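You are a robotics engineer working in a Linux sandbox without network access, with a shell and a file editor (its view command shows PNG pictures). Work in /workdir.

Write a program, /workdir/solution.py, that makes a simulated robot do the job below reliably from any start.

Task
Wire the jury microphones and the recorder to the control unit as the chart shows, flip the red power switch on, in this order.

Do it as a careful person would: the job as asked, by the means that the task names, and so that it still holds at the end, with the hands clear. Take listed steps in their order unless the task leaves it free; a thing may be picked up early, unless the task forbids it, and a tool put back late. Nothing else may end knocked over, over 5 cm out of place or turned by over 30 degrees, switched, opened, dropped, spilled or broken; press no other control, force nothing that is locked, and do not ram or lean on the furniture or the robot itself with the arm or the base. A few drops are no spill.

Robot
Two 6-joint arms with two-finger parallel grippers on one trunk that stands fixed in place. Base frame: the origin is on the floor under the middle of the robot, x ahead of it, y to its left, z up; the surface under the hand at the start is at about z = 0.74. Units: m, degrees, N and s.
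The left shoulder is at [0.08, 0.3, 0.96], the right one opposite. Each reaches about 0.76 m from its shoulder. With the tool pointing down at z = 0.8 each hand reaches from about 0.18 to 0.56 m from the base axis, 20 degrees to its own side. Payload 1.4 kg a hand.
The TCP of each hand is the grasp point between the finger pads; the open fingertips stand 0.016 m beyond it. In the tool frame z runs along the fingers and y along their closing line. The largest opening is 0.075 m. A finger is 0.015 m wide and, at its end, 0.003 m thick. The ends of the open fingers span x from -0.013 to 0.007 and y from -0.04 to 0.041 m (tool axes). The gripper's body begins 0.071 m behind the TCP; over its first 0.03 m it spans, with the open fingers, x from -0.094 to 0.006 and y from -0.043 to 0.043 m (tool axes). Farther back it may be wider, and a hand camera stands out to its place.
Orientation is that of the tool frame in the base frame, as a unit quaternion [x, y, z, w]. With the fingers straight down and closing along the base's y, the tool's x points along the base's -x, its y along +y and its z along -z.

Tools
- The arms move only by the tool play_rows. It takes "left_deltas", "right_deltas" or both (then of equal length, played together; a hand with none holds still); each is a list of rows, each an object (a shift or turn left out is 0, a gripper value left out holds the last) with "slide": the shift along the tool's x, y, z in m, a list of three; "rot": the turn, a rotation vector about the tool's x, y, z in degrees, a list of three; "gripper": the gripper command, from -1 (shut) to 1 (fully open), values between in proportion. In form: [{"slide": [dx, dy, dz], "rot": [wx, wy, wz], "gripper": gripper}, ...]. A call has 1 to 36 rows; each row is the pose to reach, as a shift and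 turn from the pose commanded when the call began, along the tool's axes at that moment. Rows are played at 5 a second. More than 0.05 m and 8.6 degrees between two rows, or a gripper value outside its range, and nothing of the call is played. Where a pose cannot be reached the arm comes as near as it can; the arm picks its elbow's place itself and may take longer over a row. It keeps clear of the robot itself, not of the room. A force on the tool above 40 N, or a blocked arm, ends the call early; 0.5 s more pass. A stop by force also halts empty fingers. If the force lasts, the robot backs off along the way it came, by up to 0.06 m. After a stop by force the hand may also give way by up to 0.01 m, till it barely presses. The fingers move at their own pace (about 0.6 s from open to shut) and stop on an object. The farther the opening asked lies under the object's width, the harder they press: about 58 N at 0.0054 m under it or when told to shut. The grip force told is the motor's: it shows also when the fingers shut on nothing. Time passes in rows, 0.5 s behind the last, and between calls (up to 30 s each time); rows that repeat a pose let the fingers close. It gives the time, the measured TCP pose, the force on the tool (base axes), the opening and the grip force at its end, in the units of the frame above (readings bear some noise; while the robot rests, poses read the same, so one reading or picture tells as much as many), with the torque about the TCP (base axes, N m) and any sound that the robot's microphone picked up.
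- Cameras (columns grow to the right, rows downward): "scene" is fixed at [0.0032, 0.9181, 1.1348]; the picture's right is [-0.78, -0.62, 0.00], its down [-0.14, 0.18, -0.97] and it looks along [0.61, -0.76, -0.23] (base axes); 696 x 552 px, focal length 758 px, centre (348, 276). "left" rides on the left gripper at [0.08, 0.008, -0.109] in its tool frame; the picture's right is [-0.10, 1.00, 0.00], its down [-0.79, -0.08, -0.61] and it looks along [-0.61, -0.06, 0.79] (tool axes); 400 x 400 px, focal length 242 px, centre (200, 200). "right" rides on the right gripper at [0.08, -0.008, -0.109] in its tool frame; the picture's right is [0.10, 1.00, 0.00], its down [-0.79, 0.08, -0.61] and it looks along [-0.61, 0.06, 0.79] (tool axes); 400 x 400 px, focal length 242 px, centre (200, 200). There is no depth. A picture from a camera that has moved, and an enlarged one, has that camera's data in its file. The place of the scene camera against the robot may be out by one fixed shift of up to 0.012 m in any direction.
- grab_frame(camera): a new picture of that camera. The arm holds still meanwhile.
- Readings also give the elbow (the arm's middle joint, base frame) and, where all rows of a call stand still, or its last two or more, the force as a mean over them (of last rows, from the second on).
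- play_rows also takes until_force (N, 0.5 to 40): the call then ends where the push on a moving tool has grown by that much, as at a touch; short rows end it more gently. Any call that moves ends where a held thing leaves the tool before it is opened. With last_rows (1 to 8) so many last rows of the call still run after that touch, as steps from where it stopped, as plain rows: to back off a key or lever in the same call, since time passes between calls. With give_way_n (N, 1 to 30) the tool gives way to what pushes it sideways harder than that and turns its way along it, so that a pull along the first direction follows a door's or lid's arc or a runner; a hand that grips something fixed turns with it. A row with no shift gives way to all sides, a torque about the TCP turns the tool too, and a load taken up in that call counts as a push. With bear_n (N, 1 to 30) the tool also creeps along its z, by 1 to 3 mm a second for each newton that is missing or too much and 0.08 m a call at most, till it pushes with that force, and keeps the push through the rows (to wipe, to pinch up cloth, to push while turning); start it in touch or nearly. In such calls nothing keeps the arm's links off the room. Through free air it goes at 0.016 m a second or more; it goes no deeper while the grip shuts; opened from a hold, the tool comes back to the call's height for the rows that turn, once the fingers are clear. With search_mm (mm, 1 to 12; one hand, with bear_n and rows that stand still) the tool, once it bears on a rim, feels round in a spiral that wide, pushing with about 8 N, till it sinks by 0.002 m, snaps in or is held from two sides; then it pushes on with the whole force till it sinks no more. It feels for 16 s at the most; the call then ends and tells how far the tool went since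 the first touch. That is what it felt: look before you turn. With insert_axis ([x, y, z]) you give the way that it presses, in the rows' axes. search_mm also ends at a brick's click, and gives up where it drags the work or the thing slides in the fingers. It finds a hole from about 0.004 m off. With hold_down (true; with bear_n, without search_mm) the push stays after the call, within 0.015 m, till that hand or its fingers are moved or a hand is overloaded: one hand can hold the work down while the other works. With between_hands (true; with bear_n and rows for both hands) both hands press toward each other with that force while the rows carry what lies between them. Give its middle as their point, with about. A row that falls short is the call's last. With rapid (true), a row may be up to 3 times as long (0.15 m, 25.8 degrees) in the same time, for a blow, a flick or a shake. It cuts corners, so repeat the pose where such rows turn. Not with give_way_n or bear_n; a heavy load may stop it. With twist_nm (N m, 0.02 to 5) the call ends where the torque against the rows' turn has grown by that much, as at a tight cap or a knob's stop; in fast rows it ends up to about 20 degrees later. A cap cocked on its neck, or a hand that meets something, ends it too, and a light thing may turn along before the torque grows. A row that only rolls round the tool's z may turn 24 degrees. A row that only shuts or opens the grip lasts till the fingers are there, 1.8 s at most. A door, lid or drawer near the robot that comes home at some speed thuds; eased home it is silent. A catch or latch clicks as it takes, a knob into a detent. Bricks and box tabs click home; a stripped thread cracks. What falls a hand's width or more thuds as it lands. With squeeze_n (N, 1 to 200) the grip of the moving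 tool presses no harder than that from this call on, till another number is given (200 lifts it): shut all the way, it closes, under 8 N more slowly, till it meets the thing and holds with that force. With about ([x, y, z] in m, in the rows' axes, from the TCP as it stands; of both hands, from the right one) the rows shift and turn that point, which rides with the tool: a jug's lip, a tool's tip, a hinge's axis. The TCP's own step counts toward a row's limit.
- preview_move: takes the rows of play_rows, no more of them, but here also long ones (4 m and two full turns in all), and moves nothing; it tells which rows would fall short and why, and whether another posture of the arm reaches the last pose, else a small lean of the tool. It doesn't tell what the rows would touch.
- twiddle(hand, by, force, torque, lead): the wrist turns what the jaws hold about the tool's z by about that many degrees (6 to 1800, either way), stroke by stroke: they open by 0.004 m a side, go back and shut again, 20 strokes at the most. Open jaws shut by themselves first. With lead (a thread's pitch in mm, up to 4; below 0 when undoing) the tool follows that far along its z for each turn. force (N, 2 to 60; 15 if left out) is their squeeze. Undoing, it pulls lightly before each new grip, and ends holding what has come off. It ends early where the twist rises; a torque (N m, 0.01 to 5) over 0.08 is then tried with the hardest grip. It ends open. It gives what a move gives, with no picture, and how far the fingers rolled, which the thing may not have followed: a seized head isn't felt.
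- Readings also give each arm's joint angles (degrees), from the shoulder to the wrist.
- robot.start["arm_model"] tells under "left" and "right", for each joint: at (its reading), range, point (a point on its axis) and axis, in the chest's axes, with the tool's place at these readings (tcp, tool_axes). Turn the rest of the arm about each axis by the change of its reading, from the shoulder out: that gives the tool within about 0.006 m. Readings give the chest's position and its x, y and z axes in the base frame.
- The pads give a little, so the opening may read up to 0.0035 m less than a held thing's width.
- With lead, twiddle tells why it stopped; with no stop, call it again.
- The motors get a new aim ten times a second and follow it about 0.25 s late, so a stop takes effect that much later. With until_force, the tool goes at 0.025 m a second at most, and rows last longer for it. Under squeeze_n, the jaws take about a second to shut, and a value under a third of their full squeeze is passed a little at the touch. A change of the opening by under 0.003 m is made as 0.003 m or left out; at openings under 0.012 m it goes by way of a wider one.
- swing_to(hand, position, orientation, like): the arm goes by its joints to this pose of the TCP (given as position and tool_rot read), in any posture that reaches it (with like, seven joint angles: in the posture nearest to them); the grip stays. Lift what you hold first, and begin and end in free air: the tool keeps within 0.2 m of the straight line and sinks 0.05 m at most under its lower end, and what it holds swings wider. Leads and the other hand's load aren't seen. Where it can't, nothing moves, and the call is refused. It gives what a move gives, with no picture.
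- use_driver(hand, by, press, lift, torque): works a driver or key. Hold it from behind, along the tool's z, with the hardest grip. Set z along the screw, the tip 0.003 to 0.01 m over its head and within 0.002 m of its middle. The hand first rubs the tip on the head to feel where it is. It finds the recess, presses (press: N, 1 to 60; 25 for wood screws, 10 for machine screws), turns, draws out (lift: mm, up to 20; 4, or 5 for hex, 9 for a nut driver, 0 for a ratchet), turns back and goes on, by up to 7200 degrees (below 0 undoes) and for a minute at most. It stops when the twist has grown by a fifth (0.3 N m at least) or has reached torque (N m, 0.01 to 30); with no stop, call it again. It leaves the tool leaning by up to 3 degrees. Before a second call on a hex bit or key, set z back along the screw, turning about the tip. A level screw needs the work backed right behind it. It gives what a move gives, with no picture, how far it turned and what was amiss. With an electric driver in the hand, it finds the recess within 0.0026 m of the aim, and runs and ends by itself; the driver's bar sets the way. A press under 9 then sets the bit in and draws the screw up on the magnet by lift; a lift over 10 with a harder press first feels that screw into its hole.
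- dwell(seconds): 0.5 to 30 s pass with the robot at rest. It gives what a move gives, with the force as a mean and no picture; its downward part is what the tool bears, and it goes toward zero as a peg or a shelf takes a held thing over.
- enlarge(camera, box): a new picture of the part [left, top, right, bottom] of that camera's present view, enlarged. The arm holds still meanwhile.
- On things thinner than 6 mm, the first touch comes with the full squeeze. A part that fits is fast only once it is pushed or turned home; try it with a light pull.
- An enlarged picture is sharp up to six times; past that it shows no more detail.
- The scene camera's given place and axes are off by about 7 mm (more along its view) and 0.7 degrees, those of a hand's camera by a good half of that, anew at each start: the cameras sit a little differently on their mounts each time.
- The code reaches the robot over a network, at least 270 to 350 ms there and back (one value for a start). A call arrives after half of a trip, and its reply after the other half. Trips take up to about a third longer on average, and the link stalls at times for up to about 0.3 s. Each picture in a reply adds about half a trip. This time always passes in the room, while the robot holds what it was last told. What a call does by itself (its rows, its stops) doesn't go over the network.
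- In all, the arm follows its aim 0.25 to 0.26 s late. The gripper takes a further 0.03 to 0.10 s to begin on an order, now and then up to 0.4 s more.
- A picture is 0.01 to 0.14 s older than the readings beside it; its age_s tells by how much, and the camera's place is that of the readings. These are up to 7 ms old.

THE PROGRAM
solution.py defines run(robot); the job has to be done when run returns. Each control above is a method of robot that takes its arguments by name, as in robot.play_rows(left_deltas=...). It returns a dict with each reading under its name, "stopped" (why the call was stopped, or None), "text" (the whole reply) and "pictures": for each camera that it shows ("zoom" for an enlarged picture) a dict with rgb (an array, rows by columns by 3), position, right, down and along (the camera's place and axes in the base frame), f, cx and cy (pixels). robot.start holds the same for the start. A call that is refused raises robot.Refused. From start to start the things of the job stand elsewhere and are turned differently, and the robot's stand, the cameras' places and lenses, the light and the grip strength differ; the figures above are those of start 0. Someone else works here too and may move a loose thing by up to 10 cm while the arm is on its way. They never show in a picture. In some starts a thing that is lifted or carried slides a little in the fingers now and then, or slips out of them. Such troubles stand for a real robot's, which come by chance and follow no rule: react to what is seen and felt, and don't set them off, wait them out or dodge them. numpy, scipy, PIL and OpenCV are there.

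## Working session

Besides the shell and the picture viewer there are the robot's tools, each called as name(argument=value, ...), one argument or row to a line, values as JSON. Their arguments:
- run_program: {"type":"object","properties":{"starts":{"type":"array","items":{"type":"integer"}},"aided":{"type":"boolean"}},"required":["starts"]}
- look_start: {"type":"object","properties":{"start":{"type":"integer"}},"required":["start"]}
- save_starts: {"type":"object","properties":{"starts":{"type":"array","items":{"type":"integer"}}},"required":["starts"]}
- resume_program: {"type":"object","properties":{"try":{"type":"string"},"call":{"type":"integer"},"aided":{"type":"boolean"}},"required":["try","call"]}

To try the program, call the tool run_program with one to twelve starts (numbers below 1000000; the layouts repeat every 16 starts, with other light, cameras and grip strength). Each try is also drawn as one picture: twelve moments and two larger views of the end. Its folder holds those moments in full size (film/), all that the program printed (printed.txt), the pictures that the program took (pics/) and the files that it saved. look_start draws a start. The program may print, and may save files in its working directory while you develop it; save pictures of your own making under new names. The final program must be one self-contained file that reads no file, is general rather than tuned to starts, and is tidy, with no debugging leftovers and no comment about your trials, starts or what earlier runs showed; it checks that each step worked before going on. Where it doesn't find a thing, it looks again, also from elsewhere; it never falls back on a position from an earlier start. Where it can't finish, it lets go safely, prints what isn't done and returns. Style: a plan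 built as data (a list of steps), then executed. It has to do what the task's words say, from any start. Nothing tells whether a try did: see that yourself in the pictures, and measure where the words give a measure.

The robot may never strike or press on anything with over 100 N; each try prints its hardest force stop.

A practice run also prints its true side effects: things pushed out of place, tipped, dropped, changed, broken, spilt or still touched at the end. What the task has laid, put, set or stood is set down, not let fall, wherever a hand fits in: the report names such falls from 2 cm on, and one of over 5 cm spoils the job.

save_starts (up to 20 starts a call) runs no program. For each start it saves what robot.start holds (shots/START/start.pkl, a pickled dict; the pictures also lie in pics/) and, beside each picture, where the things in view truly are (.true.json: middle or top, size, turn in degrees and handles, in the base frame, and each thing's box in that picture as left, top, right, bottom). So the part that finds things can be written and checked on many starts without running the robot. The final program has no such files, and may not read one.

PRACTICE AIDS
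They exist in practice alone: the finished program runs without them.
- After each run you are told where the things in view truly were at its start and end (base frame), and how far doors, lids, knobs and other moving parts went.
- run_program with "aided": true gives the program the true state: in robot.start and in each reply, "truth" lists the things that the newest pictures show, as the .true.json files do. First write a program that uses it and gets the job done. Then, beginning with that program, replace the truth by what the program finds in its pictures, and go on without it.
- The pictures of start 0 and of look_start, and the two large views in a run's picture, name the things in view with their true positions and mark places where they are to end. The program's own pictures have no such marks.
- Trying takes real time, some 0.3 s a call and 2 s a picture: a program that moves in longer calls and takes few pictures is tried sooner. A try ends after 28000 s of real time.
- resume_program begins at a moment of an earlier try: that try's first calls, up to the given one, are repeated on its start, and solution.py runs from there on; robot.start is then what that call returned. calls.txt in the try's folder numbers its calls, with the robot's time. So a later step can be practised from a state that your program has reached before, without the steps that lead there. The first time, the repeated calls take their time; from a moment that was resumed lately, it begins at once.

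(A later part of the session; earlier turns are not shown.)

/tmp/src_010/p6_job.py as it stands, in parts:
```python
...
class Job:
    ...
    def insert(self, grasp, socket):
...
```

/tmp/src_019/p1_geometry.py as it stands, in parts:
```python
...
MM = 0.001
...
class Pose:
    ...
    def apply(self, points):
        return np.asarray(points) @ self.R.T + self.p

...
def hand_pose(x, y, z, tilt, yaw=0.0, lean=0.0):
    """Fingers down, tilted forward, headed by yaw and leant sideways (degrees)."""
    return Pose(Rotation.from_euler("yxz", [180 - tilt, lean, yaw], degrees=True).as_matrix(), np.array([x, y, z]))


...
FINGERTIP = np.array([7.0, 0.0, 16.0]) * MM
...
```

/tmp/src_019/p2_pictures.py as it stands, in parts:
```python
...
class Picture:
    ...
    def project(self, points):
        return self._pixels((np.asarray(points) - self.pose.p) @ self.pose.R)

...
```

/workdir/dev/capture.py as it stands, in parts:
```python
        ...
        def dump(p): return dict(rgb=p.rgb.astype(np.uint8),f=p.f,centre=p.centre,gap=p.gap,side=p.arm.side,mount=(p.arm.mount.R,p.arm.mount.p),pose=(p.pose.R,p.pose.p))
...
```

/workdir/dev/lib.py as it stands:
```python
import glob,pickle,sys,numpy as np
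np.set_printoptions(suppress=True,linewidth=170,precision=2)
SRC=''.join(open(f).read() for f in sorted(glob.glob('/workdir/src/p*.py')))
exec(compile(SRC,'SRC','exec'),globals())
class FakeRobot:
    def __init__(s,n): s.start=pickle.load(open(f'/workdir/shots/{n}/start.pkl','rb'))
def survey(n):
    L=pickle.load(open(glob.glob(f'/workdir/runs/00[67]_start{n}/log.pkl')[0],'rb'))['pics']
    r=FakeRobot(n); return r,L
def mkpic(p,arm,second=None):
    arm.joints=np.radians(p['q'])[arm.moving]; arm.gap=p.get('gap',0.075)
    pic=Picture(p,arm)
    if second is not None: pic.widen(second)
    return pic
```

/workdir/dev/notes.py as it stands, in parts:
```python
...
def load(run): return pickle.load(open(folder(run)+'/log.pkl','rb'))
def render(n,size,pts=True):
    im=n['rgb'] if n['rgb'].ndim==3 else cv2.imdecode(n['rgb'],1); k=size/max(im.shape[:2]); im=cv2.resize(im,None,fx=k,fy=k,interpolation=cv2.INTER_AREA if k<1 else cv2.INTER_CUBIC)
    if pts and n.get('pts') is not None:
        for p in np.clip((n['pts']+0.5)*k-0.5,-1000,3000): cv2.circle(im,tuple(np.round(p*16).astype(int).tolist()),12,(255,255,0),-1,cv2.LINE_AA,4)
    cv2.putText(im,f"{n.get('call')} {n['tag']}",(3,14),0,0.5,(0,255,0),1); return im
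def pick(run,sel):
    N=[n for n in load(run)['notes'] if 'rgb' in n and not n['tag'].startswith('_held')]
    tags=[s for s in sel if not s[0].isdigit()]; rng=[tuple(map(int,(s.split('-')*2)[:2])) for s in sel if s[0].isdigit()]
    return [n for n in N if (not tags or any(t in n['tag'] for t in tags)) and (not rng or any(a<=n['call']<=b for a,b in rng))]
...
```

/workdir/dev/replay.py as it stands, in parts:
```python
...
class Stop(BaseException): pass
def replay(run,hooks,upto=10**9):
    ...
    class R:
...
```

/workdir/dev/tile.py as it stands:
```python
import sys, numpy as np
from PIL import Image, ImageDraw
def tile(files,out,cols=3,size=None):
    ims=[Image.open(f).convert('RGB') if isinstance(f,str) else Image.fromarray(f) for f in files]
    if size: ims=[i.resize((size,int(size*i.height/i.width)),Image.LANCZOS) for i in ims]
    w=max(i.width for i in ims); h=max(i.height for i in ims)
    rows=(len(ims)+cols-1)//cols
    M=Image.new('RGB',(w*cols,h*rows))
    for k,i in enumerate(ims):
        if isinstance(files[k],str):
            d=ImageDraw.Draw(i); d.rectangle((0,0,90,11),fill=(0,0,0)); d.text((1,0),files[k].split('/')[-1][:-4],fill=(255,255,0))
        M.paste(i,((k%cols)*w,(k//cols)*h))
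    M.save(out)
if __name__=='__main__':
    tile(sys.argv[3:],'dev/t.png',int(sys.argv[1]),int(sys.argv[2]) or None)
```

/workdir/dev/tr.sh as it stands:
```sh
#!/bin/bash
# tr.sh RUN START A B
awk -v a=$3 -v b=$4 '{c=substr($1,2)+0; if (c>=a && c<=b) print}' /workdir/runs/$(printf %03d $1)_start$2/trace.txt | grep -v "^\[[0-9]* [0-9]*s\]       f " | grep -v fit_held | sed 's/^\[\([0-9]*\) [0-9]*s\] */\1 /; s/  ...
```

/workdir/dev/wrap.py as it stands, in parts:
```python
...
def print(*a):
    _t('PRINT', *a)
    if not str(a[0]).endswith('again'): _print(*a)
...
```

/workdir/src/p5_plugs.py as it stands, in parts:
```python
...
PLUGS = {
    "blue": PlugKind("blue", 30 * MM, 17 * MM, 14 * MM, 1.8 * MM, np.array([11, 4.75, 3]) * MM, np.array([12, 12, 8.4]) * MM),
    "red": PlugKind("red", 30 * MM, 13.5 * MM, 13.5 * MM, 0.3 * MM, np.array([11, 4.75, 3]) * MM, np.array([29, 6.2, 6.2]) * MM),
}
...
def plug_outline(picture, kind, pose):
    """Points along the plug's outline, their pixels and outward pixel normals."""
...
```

```bash
cd /workdir && python dev/notes.py 20:19 3 420 309-330 349 455-482; dev/tr.sh 20 19 328 400 | head -0; awk '{c=substr($1,2)+0; if (c>=328 && c<=400) print}' runs/020_start19/trace.txt | grep " f " | cut -c1-150
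```

```text
[330 553s]       f 0.0 feed 1 [-30.7  -0.2  -1.3] [-0.2  0.7  0.2] [-3.6, 1.6, 0.8]
[331 554s]       f 0.0 feed 1 [-27.9  -0.9   0.3] [-0.3  0.4 -0.3] [-3.8, 2.4, 1.7]
[332 555s]       f 0.0 feed 1 [-25.4  -0.8   0.4] [-0.3  0.2 -0.3] [-4.4, 1.5, 1.2]
[333 557s]       f 0.0 feed 1 [-20.3  -0.9   0.8] [-0.3 -0.1 -0.2] [-5.5, 3.9, 1.4]
[334 558s]       f 0.0 feed 1 [-16.1  -0.7  -0.2] [-0.3 -0.2  0.1] [-4.9, 2.2, 0.6]
[335 559s]       f 0.0 feed 1 [-11.9  -0.4   0.2] [ 0.3  0.1 -0. ] [-5.1, 2.9, 1.1]
[336 560s]       f 0.0 feed 1 [-11.5   0.1  -1.6] [ 0.8  0.9 -0.1] [-7.0, 3.1, 1.8]
[337 562s]       f 0.7 feed 1 [-11.4   0.8  -2.1] [0.7 0.9 0.1] [-6.8, 2.7, 1.0]
[338 563s]       f 1.5 feed 1 [-11.2   1.2  -3.1] [0.6 0.7 0. ] [-0.1, -3.4, 0.9]
[339 564s]       f 2.3 feed 1 [-10.9   1.4  -2.9] [0.6 0.7 0. ] [-7.9, 1.9, -0.3]
[340 565s]       f 3.0 feed 1 [-10.2   1.5  -2.4] [0.5 0.7 0. ] [-9.4, 1.8, -1.6]
[341 568s]       f 3.7 feed 5 [-10.1   2.3  -3.4] [0.8 0.6 0.1] [-4.2, -2.1, -0.6]
[342 572s]       f 4.4 feed 5 [-9.3  2.5 -1.9] [1.1 0.4 0. ] [-5.0, -2.4, 1.1]
[343 574s]       f 5.1 feed 5 [-8.3  2.6 -1.7] [1.1 0.1 0.1] [-1.4, -5.1, 0.4]
[343 574s] PUSHED blue left f 5.7 NOCLICK [-8.3  2.6 -1.7] [1.1 0.1 0.1]
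[351 586s]       f 0.0 feed 1 [-25.5   0.6  -0.3] [-0.2  0.3  0.1] [-4.9, 2.4, 0.7]
[352 587s]       f 0.0 feed 1 [-22.6  -0.6  -0.3] [-0.2  0.6  0.2] [-5.5, 3.4, 0.2]
[353 588s]       f 0.0 feed 1 [-18.9  -0.8   0.4] [-0.4  0.3 -0.1] [-4.0, 2.3, 1.6]
[354 589s]       f 0.0 feed 1 [-16.6  -0.2  -0.5] [-0.3  0.2  0. ] [-4.9, 3.3, 1.4]
[355 591s]       f 0.0 feed 1 [-13.3  -0.4   0.1] [-0.4  0.2  0. ] [-4.1, 2.7, 1.1]
[356 592s]       f 0.1 feed 1 [-9.3 -0.6  0.2] [-0.3  0.1 -0.1] [2.9, -2.2, 0.3]
[357 593s]       f 0.1 feed 1 [-8.1 -0.  -0.4] [-0.2  0.3 -0.1] [-5.2, 2.6, 1.6]
[358 594s]       f 0.7 feed 1 [-7.8 -0.  -0.8] [-0.   0.6 -0.3] [-6.1, 2.7, 0.9]
[359 596s]       f 1.4 feed 1 [-7.4  0.2 -0.5] [ 0.1  0.7 -0.2] [-7.3, 3.1, 0.9]
[360 597s]       f 2.2 feed 1 [-7.2  0.3 -1.1] [ 0.1  0.7 -0.2] [-8.7, 3.1, -0.1]
[361 598s]       f 2.9 feed 1 [-6.9  0.3 -1.2] [ 0.1  0.5 -0.2] [-7.2, 2.7, 0.0]
[362 601s]       f 3.7 feed 5 [-6.   0.1 -2. ] [ 0.2  0.  -0.5] [-1.0, -4.0, 0.0]
[363 604s]       f 4.3 feed 5 [-5.4  0.3 -2.3] [ 0.1  0.  -0.6] [-5.4, -1.6, -1.1]
[364 607s]       f 5.0 feed 5 [-4.9  0.5 -1.3] [ 0.5  0.  -0.3] [-6.4, 0.3, 0.1]
[364 607s] PUSHED blue left f 5.7 NOCLICK [-4.9  0.5 -1.3] [ 0.5  0.  -0.3]
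[372 618s]       f 0.0 feed 1 [-26.3  -0.6   0.5] [0.1 0.4 0.3] [-3.4, 3.7, -0.2]
[373 620s]       f 0.0 feed 1 [-23.7  -1.1  -0.3] [-0.1  0.2  0. ] [-4.3, 1.9, 1.1]
[374 621s]       f 0.0 feed 1 [-20.5  -1.4  -0.3] [-0.2  0.2 -0. ] [-4.9, 3.7, 0.6]
[375 622s]       f 0.0 feed 1 [-17.5  -1.1  -0. ] [-0.4  0.2 -0. ] [-6.4, 4.8, 2.0]
[376 623s]       f 0.0 feed 1 [-14.2  -0.9  -0.6] [-0.4  0.2 -0. ] [-4.9, 2.1, 0.3]
[377 625s]       f 0.1 feed 1 [-11.   -1.2  -0.4] [-0.4  0.2  0.2] [-5.0, 1.8, 1.1]
[378 626s]       f 0.3 feed 1 [-7.7 -0.7  0.5] [-0.3  0.2 -0.3] [-2.1, 0.4, 1.8]
[379 627s]       f 0.4 feed 1 [-7.4 -0.4 -0.1] [-0.2  0.5 -0.1] [-8.6, 4.0, 1.7]
[380 628s]       f 1.2 feed 1 [-7.1 -0.6  0.3] [ 0.   0.8 -0.3] [-7.1, 2.6, 1.0]
[381 630s]       f 1.9 feed 1 [-6.9 -0.1 -1. ] [-0.2  0.6 -0.2] [-2.6, -0.7, 0.2]
[382 631s]       f 2.7 feed 1 [-6.4 -0.2 -0.9] [ 0.   0.7 -0.3] [0.8, -4.4, 1.1]
[383 634s]       f 3.4 feed 5 [-5.9  0.2 -1.4] [ 0.2  0.3 -0.4] [-3.9, -3.0, 2.3]
[384 637s]       f 4.1 feed 5 [-5.4  0.3 -1. ] [ 0.2  0.2 -0.4] [-6.9, -0.9, 1.7]
[385 640s]       f 4.8 feed 5 [-4.7  0.2 -1.1] [ 0.3  0.4 -0.5] [-7.1, -0.7, 1.8]
[386 643s]       f 5.4 feed 5 [-3.8 -0.1 -1.2] [ 0.2  0.  -0.5] [-6.9, 0.1, 2.9]
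[387 644s]       f 6.1 press 1 [-3.6 -0.2 -0.6] [ 0.2 -0.1 -0.6] [-8.8, 0.5, 0.4]
[388 646s]       f 7.6 press 1 [-1.  -1.4  0.8] [ 0.3 -0.7 -0.7] [-12.6, 4.4, -0.6]
[389 647s]       f 9.1 press 1 [ 0.2 -1.1  1.3] [ 0.5 -0.8 -1.1] [-17.2, 5.9, 1.1]
[390 650s]       f 10.6 press 3 [ 3.5 -1.7  1.6] [ 0.4 -1.2 -2. ] [-17.9, 4.8, 0.8]
[391 652s]       f 12.1 press 3 [ 4.1 -1.   1.6] [ 0.7 -1.1 -2.6] [-8.0, -2.4, 1.8]
[392 655s]       f 13.6 press 3 [ 4.9 -1.   2. ] [ 0.1 -1.1 -3.5] [-18.1, 6.0, 0.0]
[393 657s]       f 15.1 press 3 [ 5.7 -0.7  2.1] [ 0.3 -1.1 -4.3] [-12.7, 0.0, 2.9]
[394 660s]       f 15.9 press 3 [ 6.  -0.7  2.6] [ 0.3 -1.5 -5.6] [-22.1, 6.3, 2.4]
[395 662s]       f 15.8 press 3 [ 6.  -0.7  2.7] [ 0.4 -1.  -6.4] [-10.9, -1.3, 3.6]
[396 665s]       f 15.6 press 3 [ 5.9 -0.4  3. ] [ 0.3 -1.5 -7.6] [-23.1, 7.0, 0.1]
[397 667s]       f 15.5 press 3 [ 5.9 -0.4  2.5] [ 0.4 -0.8 -8.1] [-10.7, -2.0, 2.7]
[397 667s] PUSHED blue left f 15.3 NOCLICK [ 5.9 -0.4  2.5] [ 0.4 -0.8 -8.1]
```

View /workdir/dev/t.png

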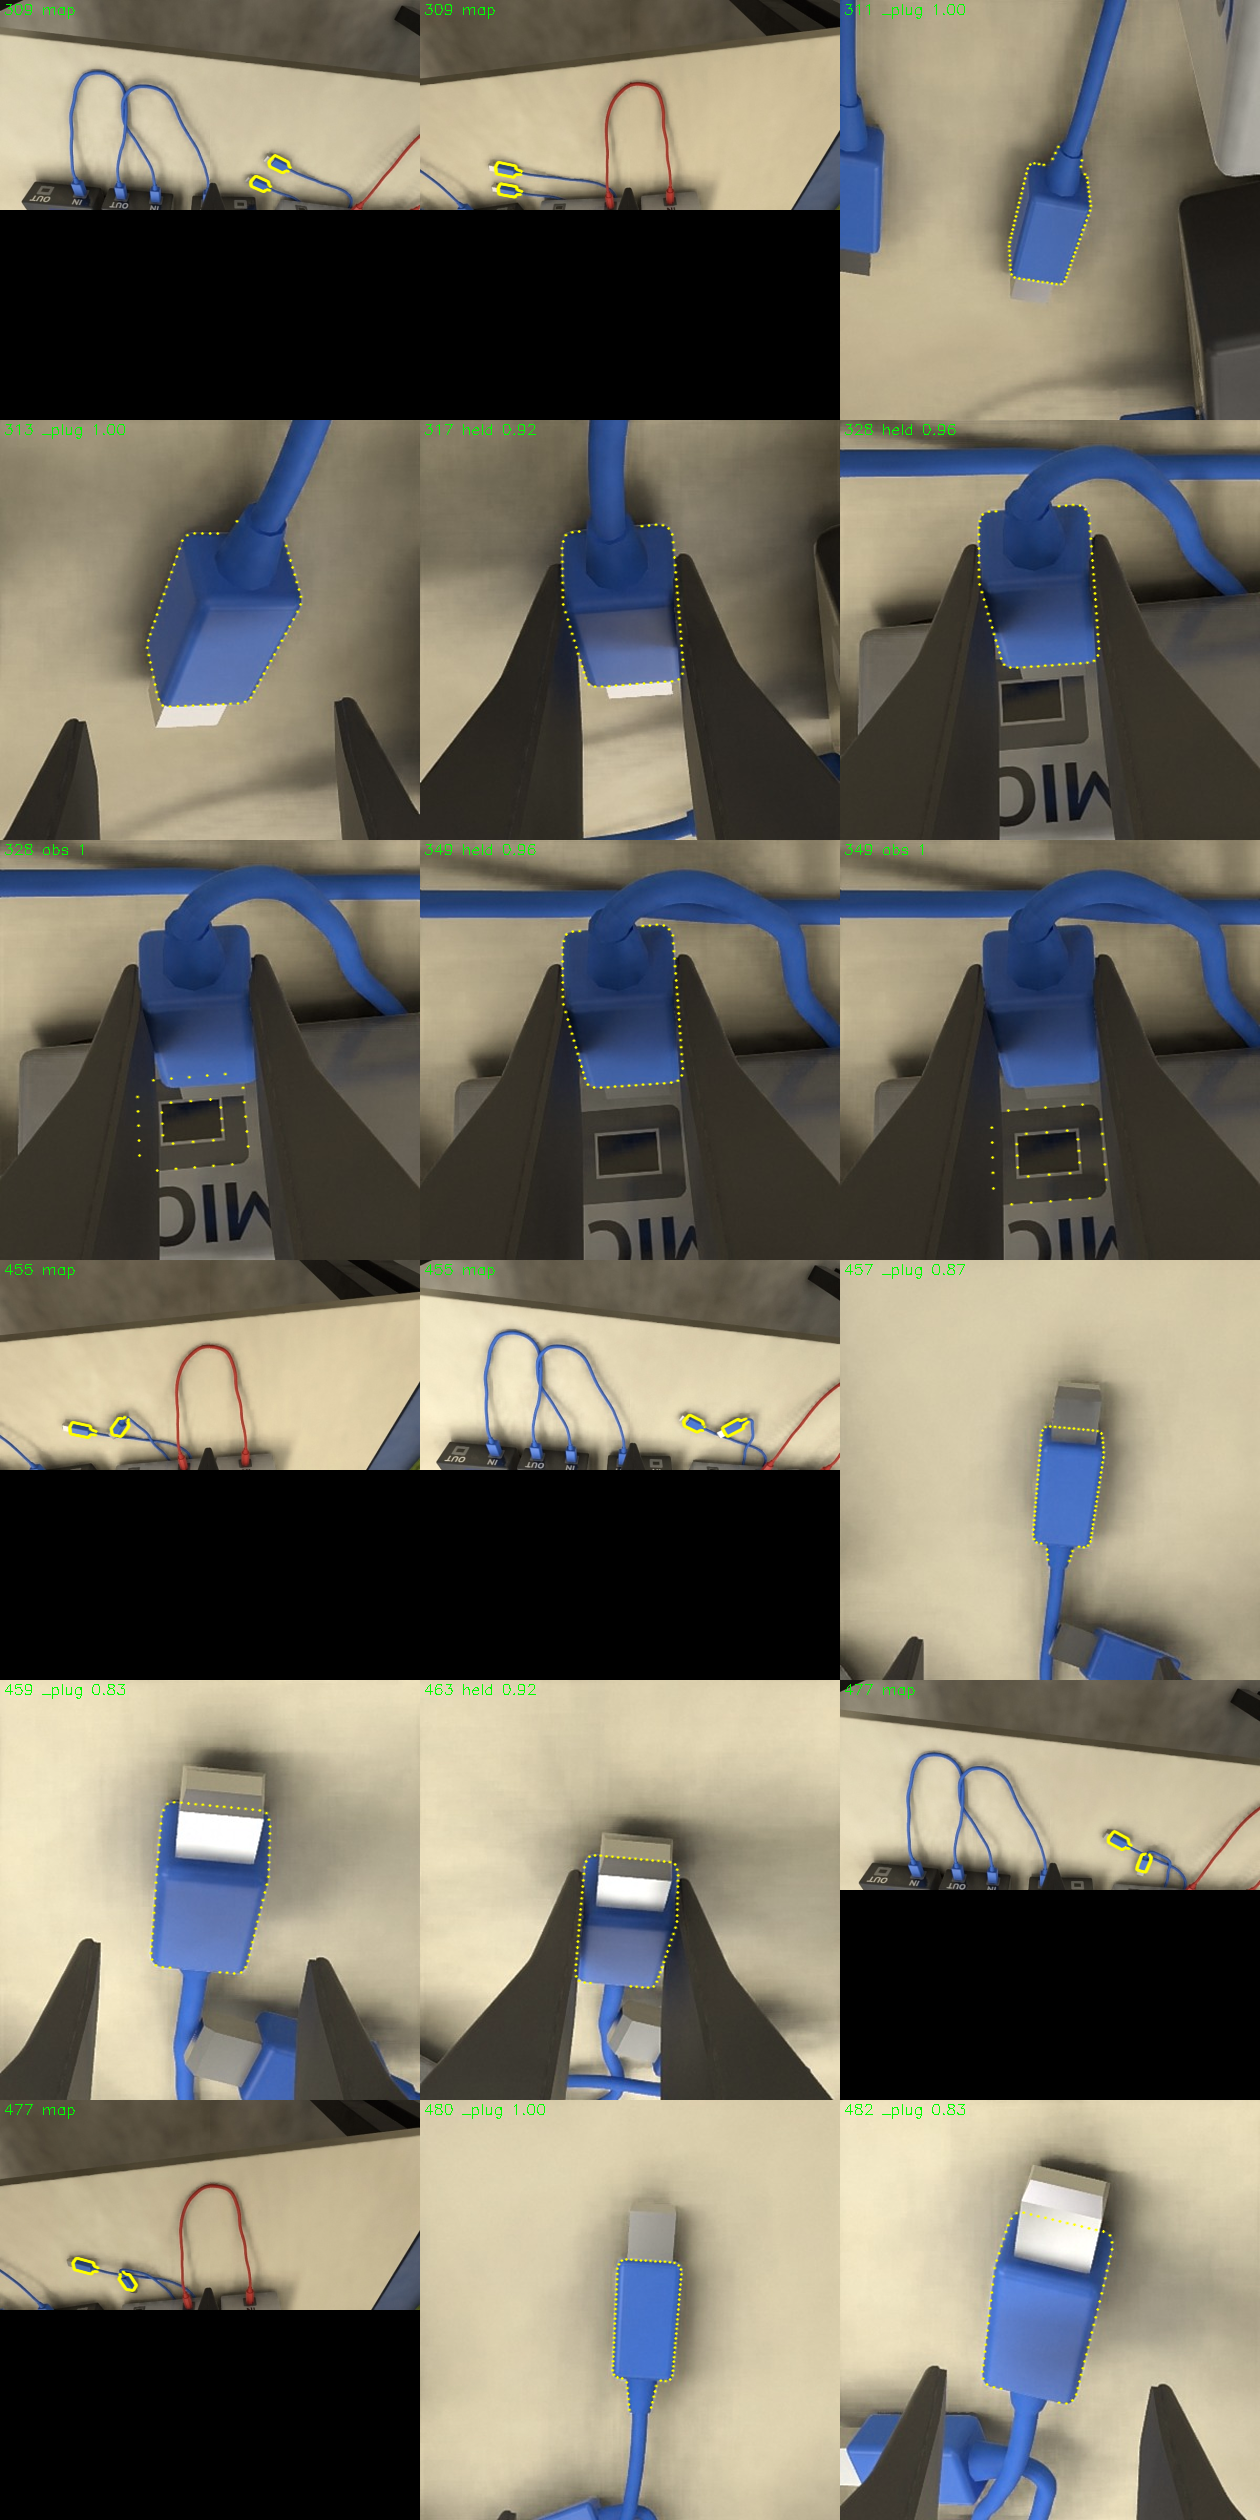

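```bash
cd /workdir && python - <<'E'
import sys; sys.path.insert(0,'dev')
from notes import *
a=[render(n,480) for n in pick('20:19',['obs','328','370','424'])]
b=[render(n,480) for n in pick('20:19',['obs','130-150','185-200'])][:2]+[render(n,480) for n in pick('20:25',['obs','375-390'])][:1]
tile(a+b,'dev/t.png',3)
E
dev/tr.sh 20 25 365 400; cat src/p4_boxes.py | sed -n 130,304p
```

```text
365 pairs [['502,133/21 1.00', '526,-10/3 1.00']]
365 plug_in [('control', 'MICS')]
365 grasp left [491. 129. 759. 30. 21. 0.] gap 31 plug yaw 21 
368 measure_plug 1.00 [518.2 138.2 747.3] [ 0.4 0.9 20.8] d [0.2 0.6 1. ] [-2.2 -1.6 0.4] gap 49.6
368 grasp left [493. 129. 759. 30. 21. 0.] gap 31 plug yaw 21 
370 measure_plug 1.00 [519.4 139. 747.3] [ 0.2 -0.3 21.1] d [1.5 0.3 0. ] [-0.2 -1.2 0.2] gap 30.6
374 held 0.92 [520.6 138.4 747.8] [-0. -0.8 20.7] d [-0.2 -0.1 -0.3] [ 0. -0.7 0. ] gap 16.0
374 line_up [('control', 'MICS')]
379 held 0.92 [484.4 107.4 767.3] [-0.1 -0.2 -1.1] d [ 0.2 -0. -0.1] [-0.1 -0.1 0. ] gap 16.0
379 observe ['clMICS'] {'cl': [538.3, 156.9, -1.1, 0.0, -0.0]}
379 mouth [-1.2 0.9 -0.1]
395 !! ['heard: snap']
395 PUSHED blue left f 11.3 click [6.2 1.3 3.3] [-0.4 -1.3 -1.3]
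        self.arms = arms
        size = len(Arm.ERROR_SPREAD)
        self.index = {side: np.arange(size) + k * size for k, side in enumerate(arms)}
        self.index.update({name: np.arange(5) + len(arms) * size + 5 * k for k, name in enumerate(BOXES)})
        spread = np.concatenate([Arm.ERROR_SPREAD] * len(arms) + [self.BOX_SPREAD] * len(BOXES))
        self.state, self.covariance = np.zeros(len(spread)), np.diag(spread ** 2)
        self.known = set()
        self.plugged = {}

    def box(self, name, state=None):
        """A box's frame: under the middle of its front, x into the box, y to the left."""
        x, y, yaw, lift, roll = (self.state if state is None else state)[self.index[name]]
        return level_pose(x, y, TABLE + lift, yaw) @ Pose(turn([roll, 0, 0]), np.zeros(3))

    def socket(self, name, label, state=None):
        return self.box(name, state).advanced(0, BOXES[name].sockets[label][0], SOCKET_HEIGHT)

    def free_sockets(self, name):
        return [label for label in BOXES[name].sockets if (name, label) not in self.plugged]

    def in_open(self, points):
        """Whether these points of the table lie in front of the row of boxes."""
        clear = points[..., 0] < max(self.box(name).p[0] for name in self.known) + 0.04
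        for name in self.known:
            local = self.box(name).inverse().apply(points)
            clear &= (local[..., 0] < -3 * MM) | (np.abs(local[..., 1]) > BOXES[name].width / 2 + 15 * MM)
        for socket in self.plugged:
            local = self.socket(*socket).inverse().apply(points)
            clear &= (local[..., 0] < -28 * MM) | (np.abs(local[..., 1]) > 28 * MM)
        return clear

    def clearance(self, points):
        """The least distance of these points from the boxes and the plugs in them; below 0 if one is inside."""
        blocks = [(self.box(name).advanced(x=BOX_DEPTH / 2), [BOX_DEPTH, BOXES[name].width, 2 * BOX_HEIGHT])
                  for name in self.known]
        blocks += [(self.socket(*socket).advanced(x=-kind.stiff / 2), [kind.stiff, kind.width + 4 * MM, kind.height])
                   for socket, kind in self.plugged.items()]
        least = np.inf
        for middle, size in blocks:
            beyond = np.abs(middle.inverse().apply(points)) - np.array(size) / 2
            least = min(least, (np.linalg.norm(beyond.clip(0), axis=1) + beyond.max(1).clip(None, 0)).min())
        return least

    def loosen(self, name, shift, angle):
        """Allow for a box having moved."""
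        self.covariance[self.index[name], self.index[name]] += np.square([shift, shift, angle, 0.3 * MM, 0.003])

    def follow(self, name, label, plug):
        """Take a box to have gone along with the plug that was pushed into it."""
        front = level_pose(*plug.p, plug.yaw).advanced(y=-BOXES[name].sockets[label][0])
        self.state[self.index[name][:3]] = *front.p[:2], plug.yaw
        self.loosen(name, 3 * MM, 0.04)

    def find_again(self, picture, name):
        """Look for a box that has been moved, by a free socket that no other box accounts for."""
        kind = BOXES[name]
        others = [self.socket(other, label).p for other in self.known - {name} for label in BOXES[other].sockets]
        for label in self.free_sockets(name):
            for score, point in sight_sockets(picture, kind, label)[:3]:
                point = picture.on_plane(picture.project(point), TABLE + SOCKET_HEIGHT)
                shift = point - self.socket(name, label).p
                if (score > kind.least_score and np.linalg.norm(shift) < 0.13
                        and np.linalg.norm(others - point, axis=1).min() > 25 * MM):
                    before = self.state.copy(), self.covariance.copy()
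                    self.state[self.index[name][:2]] += shift[:2]
                    self.loosen(name, 20 * MM, 0.2)
                    if any(seen == name for seen, _ in self.observe([picture], reach=12 * MM)):
                        return True
                    self.state, self.covariance = before
        return False

    def _place_camera(self, picture, state, view):
        picture.arm.errors = state[self.index[picture.arm.side]]
        picture.pose = (picture.arm.corrected(picture.read_tool, picture.joints) @ picture.arm.mount).nudged(view)

    def _solve(self, pictures, marks, state):
        """Fit the state and this view's own error to marks (picture, box, points, normals, pixels, sigma)."""
        size = len(self.state)
        information = np.zeros((size + 6, size + 6))
        information[:size, :size] = np.linalg.inv(self.covariance)
        information[size:, size:] = np.diag(self.VIEW_SPREAD ** -2)
        prior = np.r_[self.state, np.zeros(6)]
        for limit in (None, None, 12, 6, 4, 4):
            total, pull = information.copy(), information @ (prior - state)
            for picture in pictures:
                self._place_camera(picture, state, state[size:])
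            misfits = []
            for picture, name, points, normals, pixels, sigma in marks:
                box = self.box(name, state)
                points = box.apply(points)
                misfit = ((pixels - picture.project(points)) * normals).sum(1) / sigma
                slopes = picture.slopes(points, normals) / sigma
                by_view = np.hstack([-slopes, np.cross(slopes, points - picture.pose.p)])
                rows = np.zeros((len(points), size + 6))
                rows[:, size:] = by_view
                rows[:, self.index[picture.arm.side]] = by_view @ picture.arm.error_slopes(
                    picture.read_tool, picture.joints, picture.pose.p)
                by_turn = np.cross(points - box.p, slopes)
                rows[:, self.index[name]] = np.c_[slopes[:, :2], by_turn[:, 2], slopes[:, 2], by_turn @ box.R[:, 0]]
                weight = 1 / (1 + np.abs(misfit) / 3) if limit is None else tukey(misfit, limit)
                total += rows.T @ (weight[:, None] * rows)
                pull += rows.T @ (weight * misfit)
                misfits.append(misfit)
            state = state + np.linalg.solve(total, pull)
        for picture in pictures:
            self._place_camera(picture, state, state[size:])
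        surprise = (state - prior) @ information @ (state - prior)
        return state, np.linalg.inv(total)[:size, :size], misfits, surprise

    @staticmethod
    def _point_mark(picture, name, label, seen, sigma):
        point = np.array([0, BOXES[name].sockets[label][0], SOCKET_HEIGHT])
        return (picture, name, np.array([point] * 2), np.eye(2), np.array([picture.project(seen)] * 2),
                sigma * picture.scale(seen))

    def introduce(self, picture, sightings):
        """Start from rough sightings {name: {label: point}} of boxes, then measure them."""
        marks = []
        for name, sockets in sightings.items():
            if name not in self.known:
                index = self.index[name]
                self.state[index] = [*np.mean(list(sockets.values()), axis=0)[:2], 0, 0, 0]
                self.covariance[index, :] = self.covariance[:, index] = 0
                self.covariance[index, index] = self.BOX_SPREAD ** 2
            marks += [self._point_mark(picture, name, label, point, 1.2 * MM) for label, point in sockets.items()]
        state = self._solve([picture], marks, np.r_[self.state, np.zeros(6)])[0]
        seen = self.observe([picture], sightings, state=state)
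        self.known.update(name for name, _ in seen)
        return seen

    def observe(self, pictures, names=None, reach=10 * MM, state=None):
        """Measure the sockets that these pictures, all from one pose, show. Gives the sockets that were seen."""
        size = len(self.state)
        state = np.r_[self.state, np.zeros(6)] if state is None else state
        sockets, marks = [], []
        for picture, name in itertools.product(pictures, sorted(self.known if names is None else names)):
            self._place_camera(picture, state, state[size:])
            for label in self.free_sockets(name):
                socket = self.socket(name, label, state)
                pixel, facing = picture.project(socket.p), unit(socket.p - picture.pose.p) @ socket.R[:, 0]
                if facing < 0.45 or (pixel < 0).any() or (pixel > picture.rgb.shape[1::-1]).any():
                    continue
                for _, point in match_socket(picture, BOXES[name], label, socket, (reach, reach), 0.5 * MM, 0.28)[:1]:
                    sockets.append((picture, name, label))
                    marks.append(self._point_mark(picture, name, label, point, 0.6 * MM))
        for search in (1.6 * MM, 1.0 * MM, 0.7 * MM):
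            if not sockets:
                break
            state = self._solve(pictures, marks, state)[0]
            marks = [self._edge_marks(*socket, state, search) for socket in sockets]
        seen = set()
        if sockets:
            state, covariance, misfits, surprise = self._solve(pictures, marks, state)
            for (_, name, label), mark, misfit in zip(sockets, marks, misfits):
                normals = mark[3][np.abs(misfit) < 2.5]
                if len(normals) >= 10 and (np.abs(normals) > 0.7).sum(0).min() >= 3:
                    seen.add((name, label))
            if seen and surprise < 80:
                self.state, self.covariance = state[:size], covariance
                return seen
        for picture in pictures:
            self._place_camera(picture, self.state, np.zeros(6))
        return set()

    def _edge_marks(self, picture, name, label, state, search):
        box = self.box(name, state)
        local, outwards, signs = socket_edges(BOXES[name], label)
        points, outwards = box.apply(local), outwards @ box.R.T
        pixels, normals = picture.edge_normals(points, np.cross(outwards, box.R[:, 0]), outwards)
        scale = picture.scale(points.mean(0))
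        offset, strength = picture.find_edges("grey", pixels, normals, max(1.5, search * scale), signs,
                                              length=np.where(signs == 0, 0.8, 1.6) * MM * scale, mask="bare")
        good = (strength > 1.5) & ((signs != 0) | (scale > 2.5 / MM))
        pixels = pixels + offset[:, None] * normals
        return picture, name, local[good], normals[good], pixels[good], 0.25 + 0.04 * MM * scale
```

View /workdir/dev/t.png

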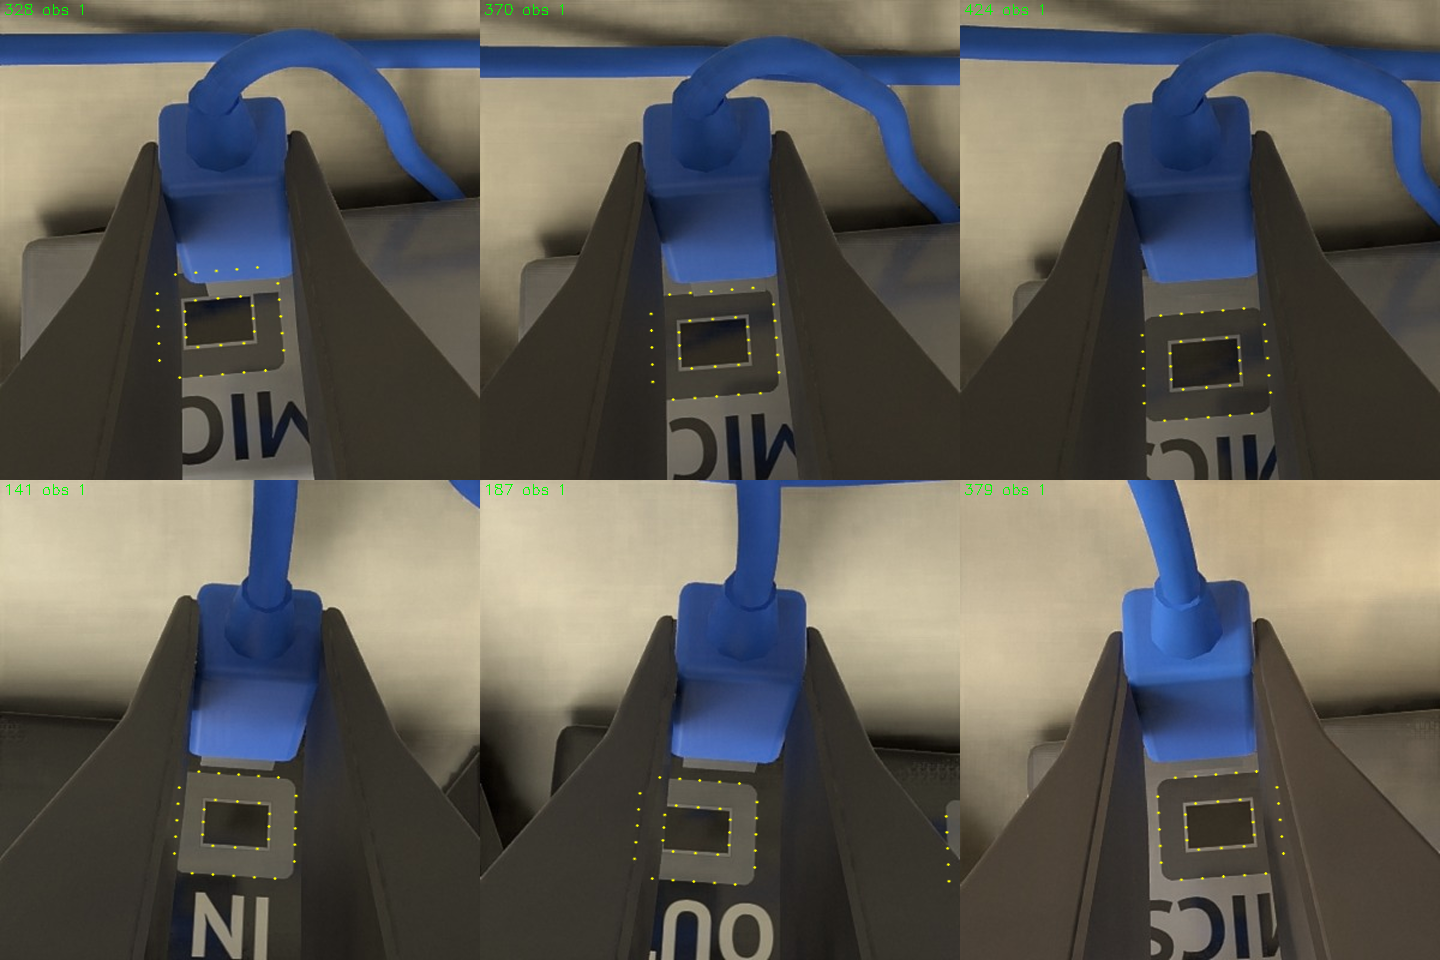

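```bash
cd /workdir && cat dev/capture.py dev/replay.py dev/heldtest.py dev/heldset.py; cat dev/snap.py
```

```text
"""capture(run, calls) -> pictures + job state, rebuilt with the present source."""
from replay import *
import numpy as np, copy
def capture(run,upto):
    f='/workdir/dev/cap_%s_%d.pkl'%(run.replace(':','_'),upto)
    if os.path.exists(f): return pickle.load(open(f,'rb'))
    S=[]
    def hooks(G,R):
        def dump(p): return dict(rgb=p.rgb.astype(np.uint8),f=p.f,centre=p.centre,gap=p.gap,side=p.arm.side,mount=(p.arm.mount.R,p.arm.mount.p),pose=(p.pose.R,p.pose.p))
        def room(j): return dict(state=j.room.state.copy(),plugged={k:v.colour for k,v in j.room.plugged.items()})
        J=G['Job']; sl,mp=J.sight_leads,J.measure_plug
        def a(j,kind):
            o=sl(j,kind); S.append(dict(tag='map',call=R.n,colour=kind.colour,pics=[dump(p) for p in o[1]],plugs=[(p.pose.R,p.pose.p,p.score) for p in o[0]],**room(j))); return o
        def b(j,plug,pics,reach):
            S.append(dict(tag='above' if reach else 'near',call=R.n,colour=plug.kind.colour,pics=[dump(p) for p in pics],plugs=[(plug.pose.R,plug.pose.p,plug.score)],**room(j))); return mp(j,plug,pics,reach)
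        J.sight_leads,J.measure_plug=a,b
    replay(run,hooks,upto); pickle.dump(S,open(f,'wb')); return S
def rebuild(G,run,s):
    class Rb: start=load.cache.setdefault(run,None) or load(run)['start']
    load.cache[run]=Rb.start
    job=G['Job'](Rb); r=job.room; r.state=s['state']; r.known=set(G['BOXES']); r.plugged={k:G['PLUGS'][v] for k,v in s['plugged'].items()}
    for side,a in job.arms.items(): a.errors=r.state[r.index[side]]
    P=G['Pose']; pics=[]
    for d in s['pics']:
        p=object.__new__(G['Picture']); p.rgb=d['rgb'].astype(np.float32); p.f=d['f']; p.centre=d['centre']; p.gap=d['gap']; p.arm=job.arms[d['side']]; p.arm.mount=P(*d['mount']); p.pose=P(*d['pose']); p._channels={}; pics.append(p)
    return job,pics,[G['Plug'](G['PLUGS'][s['colour']],P(R,p),sc) for R,p,sc in s['plugs']]
load.cache={}
if __name__=='__main__':
    for a in sys.argv[1:]: r,u=a.rsplit(':',1); print(a,len(capture(r,int(u))))
"""Replays a logged run through its own solution.py, with hooks."""
import sys,os,tempfile,pickle,io,contextlib; sys.path.insert(0,'/workdir/dev')
from notes import folder,load
class Stop(BaseException): pass
def replay(run,hooks,upto=10**9):
    D=load(run); G={'__name__':'sol'}; exec(compile(open(folder(run)+'/solution.py').read(),'sol','exec'),G)
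    class R:
        start=D['start']; n=0
        class Refused(Exception): pass
        def __getattr__(s,name):
            def f(**kw):
                if R.n>=min(upto,len(D['log'])): raise Stop
                nm,k,out=D['log'][R.n]; R.n+=1; assert nm==name,(R.n,nm,name)
                return out
            return f
    hooks(G,R); here=os.getcwd(); os.chdir(tempfile.mkdtemp())
    try:
        with contextlib.redirect_stdout(io.StringIO()): G['_run'](R())
    except Stop: pass
    finally: os.chdir(here)
from lib import *
from notes import render; from tile import tile
class A: pass
def mk(s):
    p=object.__new__(Picture); p.rgb=s['rgb'].astype(np.float32); p.f=s['f']; p.centre=s['centre']; p.gap=s['gap']; p.arm=A(); p.arm.mount=Pose(*s['mount']); p.pose=p.arm.mount; p._channels={}; return p
ims=[]
for f in sorted(glob.glob('/workdir/dev/held_*.pkl')):
    S=pickle.load(open(f,'rb')); rows={}
    for s in S:
        p=mk(s); k=PLUGS[s['colour']]; h,a=fit_held(p,k,Pose(*s['prior']))
        nom=hand_pose(0,0,0,30).R; q=nom@(h.p-FINGERTIP); e=Rotation.from_matrix(nom@h.R).as_euler('xyz',degrees=True)
        rows.setdefault((s['side'],s['colour']),[]).append([*q*1e3,*e,a])
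        if a<0.7 or abs(e[2])>1.5 or s['call'] in (199,890): ims.append(render(dict(rgb=s['rgb'],tag='%.2f'%a,call=s['call'],pts=plug_outline(p,k,h)[1]),260))
    for k,v in rows.items(): v=np.array(v); print(f[-9:],k,len(v),np.round(np.median(v,0),2),np.round(v.std(0),2),v[:,-1].min())
tile(ims[:12],'/workdir/dev/t.png',6)
from replay import *
import numpy as np
for run in sys.argv[1:]:
    S=[]
    def hooks(G,R):
        f=G['fit_plug']
        def g(pictures,kind,prior,*a,**k):
            out=f(pictures,kind,prior,*a,**k)
            if sys._getframe(1).f_code.co_name=='measure_held':
                p=pictures[-1]; T=p.tool.inverse(); h=T@prior; o=T@out[0]
                S.append(dict(run=run,call=R.n,rgb=p.rgb.astype(np.uint8),f=p.f,centre=p.centre,gap=p.gap,side=p.arm.side,mount=(p.arm.mount.R,p.arm.mount.p),prior=(h.R,h.p),out=(o.R,o.p),agreed=out[1],colour=kind.colour))
            return out
        G['fit_plug']=g
    replay(run,hooks); pickle.dump(S,open('/workdir/dev/held_%s.pkl'%run.replace(':','_'),'wb')); print(run,len(S))
"""python dev/snap.py RUN:START CALL -> dev/state.py holding the Job as it stood after that call."""
import sys,pickle,base64,zlib,os,tempfile; sys.path.insert(0,'/workdir/dev')
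from notes import folder,load
run,call=sys.argv[1],int(sys.argv[2]); D=load(run)
G={'__name__':'sol'}; exec(compile(open(folder(run)+'/solution.py').read(),'sol','exec'),G)
class Stop(BaseException): pass
class R:
    start=D['start']; n=0
    class Refused(Exception): pass
    def __getattr__(s,name):
        def f(**kw):
            if R.n>=call:
                fr=sys._getframe()
                while not isinstance(fr.f_locals.get('job'),G['Job']): fr=fr.f_back
                R.flat=flat(fr.f_locals['job']); raise Stop
            nm,k,out=D['log'][R.n]; R.n+=1; assert nm==name,(R.n,nm,name)
            if isinstance(out,Exception): raise R.Refused(str(out))
            return out
        return f
def flat(o):
    n=type(o).__name__
    if n=='PlugKind': return ('@kind',o.colour)
    if n=='Arm' and flat.deep: return ('@arm',o.side)
    if n in('Job','Room','Pose','Grasp','Plug','Arm'):
        if n=='Job':
            flat.deep=False; arms={}
            for k,a in o.arms.items(): flat.deep=False; arms[k]=flat(a)
            flat.deep=True; return arms,{k:flat(v) for k,v in o.__dict__.items()}
        return ('@obj',n,{k:flat(v) for k,v in o.__dict__.items() if k not in('robot','debug')})
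    if isinstance(o,dict): return ('@dict',[(flat(k),flat(v)) for k,v in o.items()])
    if isinstance(o,list): return [flat(v) for v in o]
    if isinstance(o,tuple): return ('@tuple',[flat(v) for v in o])
    if n=='Picture': return None
    return o
os.chdir(tempfile.mkdtemp())
try: G['run'](R())
except Stop: pass
blob=base64.b64encode(zlib.compress(pickle.dumps(R.flat))).decode()
open('/workdir/dev/state.py','w').write('''
import base64,zlib,pickle
def restore(robot):
    arms,fields=pickle.loads(zlib.decompress(base64.b64decode("%s")))
    made={}
    def un(o):
        if isinstance(o,list): return [un(v) for v in o]
        if not isinstance(o,tuple): return o
        if o[0]=='@kind': return PLUGS[o[1]]
        if o[0]=='@arm': return made[o[1]]
        if o[0]=='@dict': return {un(k):un(v) for k,v in o[1]}
        if o[0]=='@tuple': return tuple(un(v) for v in o[1])
        x=object.__new__(globals()[o[1]]); x.__dict__.update({k:un(v) for k,v in o[2].items()}); return x
    for k,a in arms.items(): made[k]=un(a); made[k].robot=robot
    job=object.__new__(Job); job.__dict__.update({k:un(v) for k,v in fields.items()})
    return job
'''%blob)
print('ok',len(blob))
```

```bash
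cd /workdir && export OMP_NUM_THREADS=1 OPENBLAS_NUM_THREADS=1 && cat > dev/heldset.py <<'E'
from replay import *
import numpy as np
for run in sys.argv[1:]:
    S=[]
    def hooks(G,R):
        f=G['fit_held']
        def g(p,kind,h):
            out=f(p,kind,h); o=out[0]
            S.append(dict(run=run,call=R.n,rgb=p.rgb.astype(np.uint8),f=p.f,centre=p.centre,gap=p.gap,side=p.arm.side,mount=(p.arm.mount.R,p.arm.mount.p),prior=(h.R,h.p),out=(o.R,o.p),agreed=out[1],colour=kind.colour))
            return out
        G['fit_held']=g
    replay(run,hooks,460); pickle.dump(S,open('/workdir/dev/held_%s.pkl'%run.replace(':','_'),'wb')); print(run,len(S))
E
nproc; rm dev/held_16*; time (for s in 19 21 22 25 26 28; do python dev/heldset.py 20:$s & done; wait)
```

```text
1
20:21 17
20:22 21
20:25 16
20:26 21
20:19 19
20:28 19
real	2m33.486s
user	4m2.472s
sys	0m1.461s
```

```bash
cd /workdir && export OMP_NUM_THREADS=1 OPENBLAS_NUM_THREADS=1 && cat > dev/a.py <<'E'
from lib import *
from notes import render; from tile import tile
class A: pass
def mk(s):
    p=object.__new__(Picture); p.rgb=s['rgb'].astype(np.float32); p.f=s['f']; p.centre=s['centre']; p.gap=s['gap']; p.arm=A(); p.arm.mount=Pose(*s['mount']); p.pose=p.arm.mount; p._channels={}; return p
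ims=[]
for f in sorted(glob.glob('/workdir/dev/held_*.pkl')):
    S=pickle.load(open(f,'rb')); line=[]
    for s in S:
        if s['colour']!='blue': continue
        p=mk(s); k=PLUGS[s['colour']]; h=Pose(*s['out'])
        nom=hand_pose(0,0,0,30).R; q=nom@(h.apply(k.middle)-FINGERTIP); e=Rotation.from_matrix(nom@h.R).as_euler('xyz',degrees=True)
        line.append('%d%s x%.1f z%.1f p%.1f'%(s['call'],s['side'][0],q[0]*1e3,q[2]*1e3,e[1]))
        if (s['run'],s['call']) in (('20:19',317),('20:19',328),('20:19',424),('20:25',374),('20:25',379),('20:22',395)):
            top=np.array([[x,y,4.2] for x in (4,8,12) for y in (-6,6)]+[[12,y,4.2] for y in (-3,0,3)])*MM
            pts=np.vstack([plug_outline(p,k,h)[1],p.project(h.apply(top))]); c=p.project(h.apply([-0.005,0,0.005])).astype(int)
            r=110; x0,y0=c[0]-r,c[1]-r
            ims.append(render(dict(rgb=(255*(s['rgb'][y0:y0+2*r,x0:x0+2*r]/255.)**0.7).astype(np.uint8),tag=s['run'],call=s['call'],pts=pts-[x0,y0]),440))
    print(f[-9:],' | '.join(line))
tile(ims[:12],'/workdir/dev/t.png',3)
E
cd dev && python a.py
```

```text
20_19.pkl 134r x13.1 z6.2 p-1.3 | 141r x13.4 z6.1 p-1.7 | 182r x9.6 z5.0 p-1.3 | 187r x10.1 z4.8 p-1.7 | 228r x9.0 z5.1 p-1.5 | 235r x9.5 z4.9 p-2.1 | 272r x10.4 z5.9 p-1.6 | 278r x10.6 z5.8 p-1.9 | 317l x12.1 z4.3 p-4.9 | 328l x12.4 z4.1 p-5.7 | 349l x12.4 z4.1 p-5.7 | 370l x12.5 z4.0 p-5.7 | 403l x12.5 z4.0 p-5.8 | 424l x12.5 z4.0 p-5.9 | 444l x12.5 z4.0 p-5.9
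20_21.pkl 147r x9.0 z4.1 p-2.3 | 155r x8.8 z4.3 p-2.3 | 174r x8.8 z4.3 p-2.4 | 216r x7.3 z1.2 p-2.0 | 223r x7.3 z1.3 p-2.2 | 264r x8.4 z4.3 p-1.5 | 272r x8.8 z4.2 p-1.9 | 310r x10.0 z5.6 p-1.6 | 317r x10.3 z5.6 p-1.9 | 357l x12.5 z6.3 p-1.7 | 364l x12.4 z6.4 p-2.1 | 402l x10.8 z3.5 p-0.5 | 407l x11.2 z3.3 p-0.6
20_22.pkl 149r x13.3 z6.1 p-1.2 | 157r x12.9 z6.3 p-4.4 | 207r x9.2 z5.1 p-1.5 | 212r x9.6 z4.9 p-1.8 | 251r x9.5 z5.5 p-1.9 | 258r x9.6 z5.5 p-2.2 | 294r x11.0 z6.1 p-2.0 | 299r x11.1 z6.1 p-2.1 | 340l x11.6 z4.3 p-0.9 | 349l x11.7 z2.3 p-9.5 | 389l x11.3 z5.9 p2.7 | 398l x11.3 z6.0 p2.6 | 417l x11.2 z6.1 p2.6 | 436l x11.2 z6.1 p2.6 | 455l x11.1 z6.1 p2.5
20_25.pkl 138r x10.6 z5.7 p-6.0 | 147r x12.0 z4.2 p-2.0 | 187r x9.4 z4.1 p-1.4 | 194r x9.7 z4.0 p-1.8 | 237r x10.4 z5.4 p-2.2 | 246r x10.7 z5.3 p-2.5 | 283r x10.9 z4.6 p-1.3 | 288r x11.2 z4.5 p-1.6 | 329l x10.7 z5.0 p-0.9 | 337l x10.9 z4.9 p-1.2 | 374l x9.3 z4.3 p-0.7 | 379l x9.5 z4.3 p-0.7
20_26.pkl 159r x14.5 z4.3 p-1.6 | 168r x15.2 z4.0 p-2.4 | 209r x8.2 z4.1 p-1.5 | 216r x8.2 z4.2 p-1.8 | 256r x11.8 z1.0 p-1.7 | 263r x12.4 z0.7 p-2.4 | 299r x8.4 z3.5 p-1.5 | 305r x8.5 z3.5 p-1.8 | 344r x12.3 z2.8 p5.3 | 367r x16.2 z6.8 p-1.0 | 374r x16.5 z6.7 p-1.4 | 411r x9.7 z2.6 p-1.3 | 416r x10.4 z2.2 p-1.6
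20_28.pkl 167r x7.1 z5.5 p2.1 | 233r x12.4 z6.5 p14.4 | 288r x12.2 z2.9 p-3.0 | 295r x12.7 z2.7 p-3.3 | 300r x12.4 z2.8 p-3.2 | 307r x12.7 z2.6 p-3.2 | 314r x12.1 z2.9 p-3.1 | 361r x9.2 z0.6 p-1.9 | 368r x8.7 z1.0 p-2.0 | 372r x7.9 z1.3 p-1.5 | 378r x8.5 z1.0 p-1.7 | 386r x7.9 z1.3 p-1.6 | 414r x10.2 z2.1 p-4.0 | 424r x10.6 z1.0 p0.9
```

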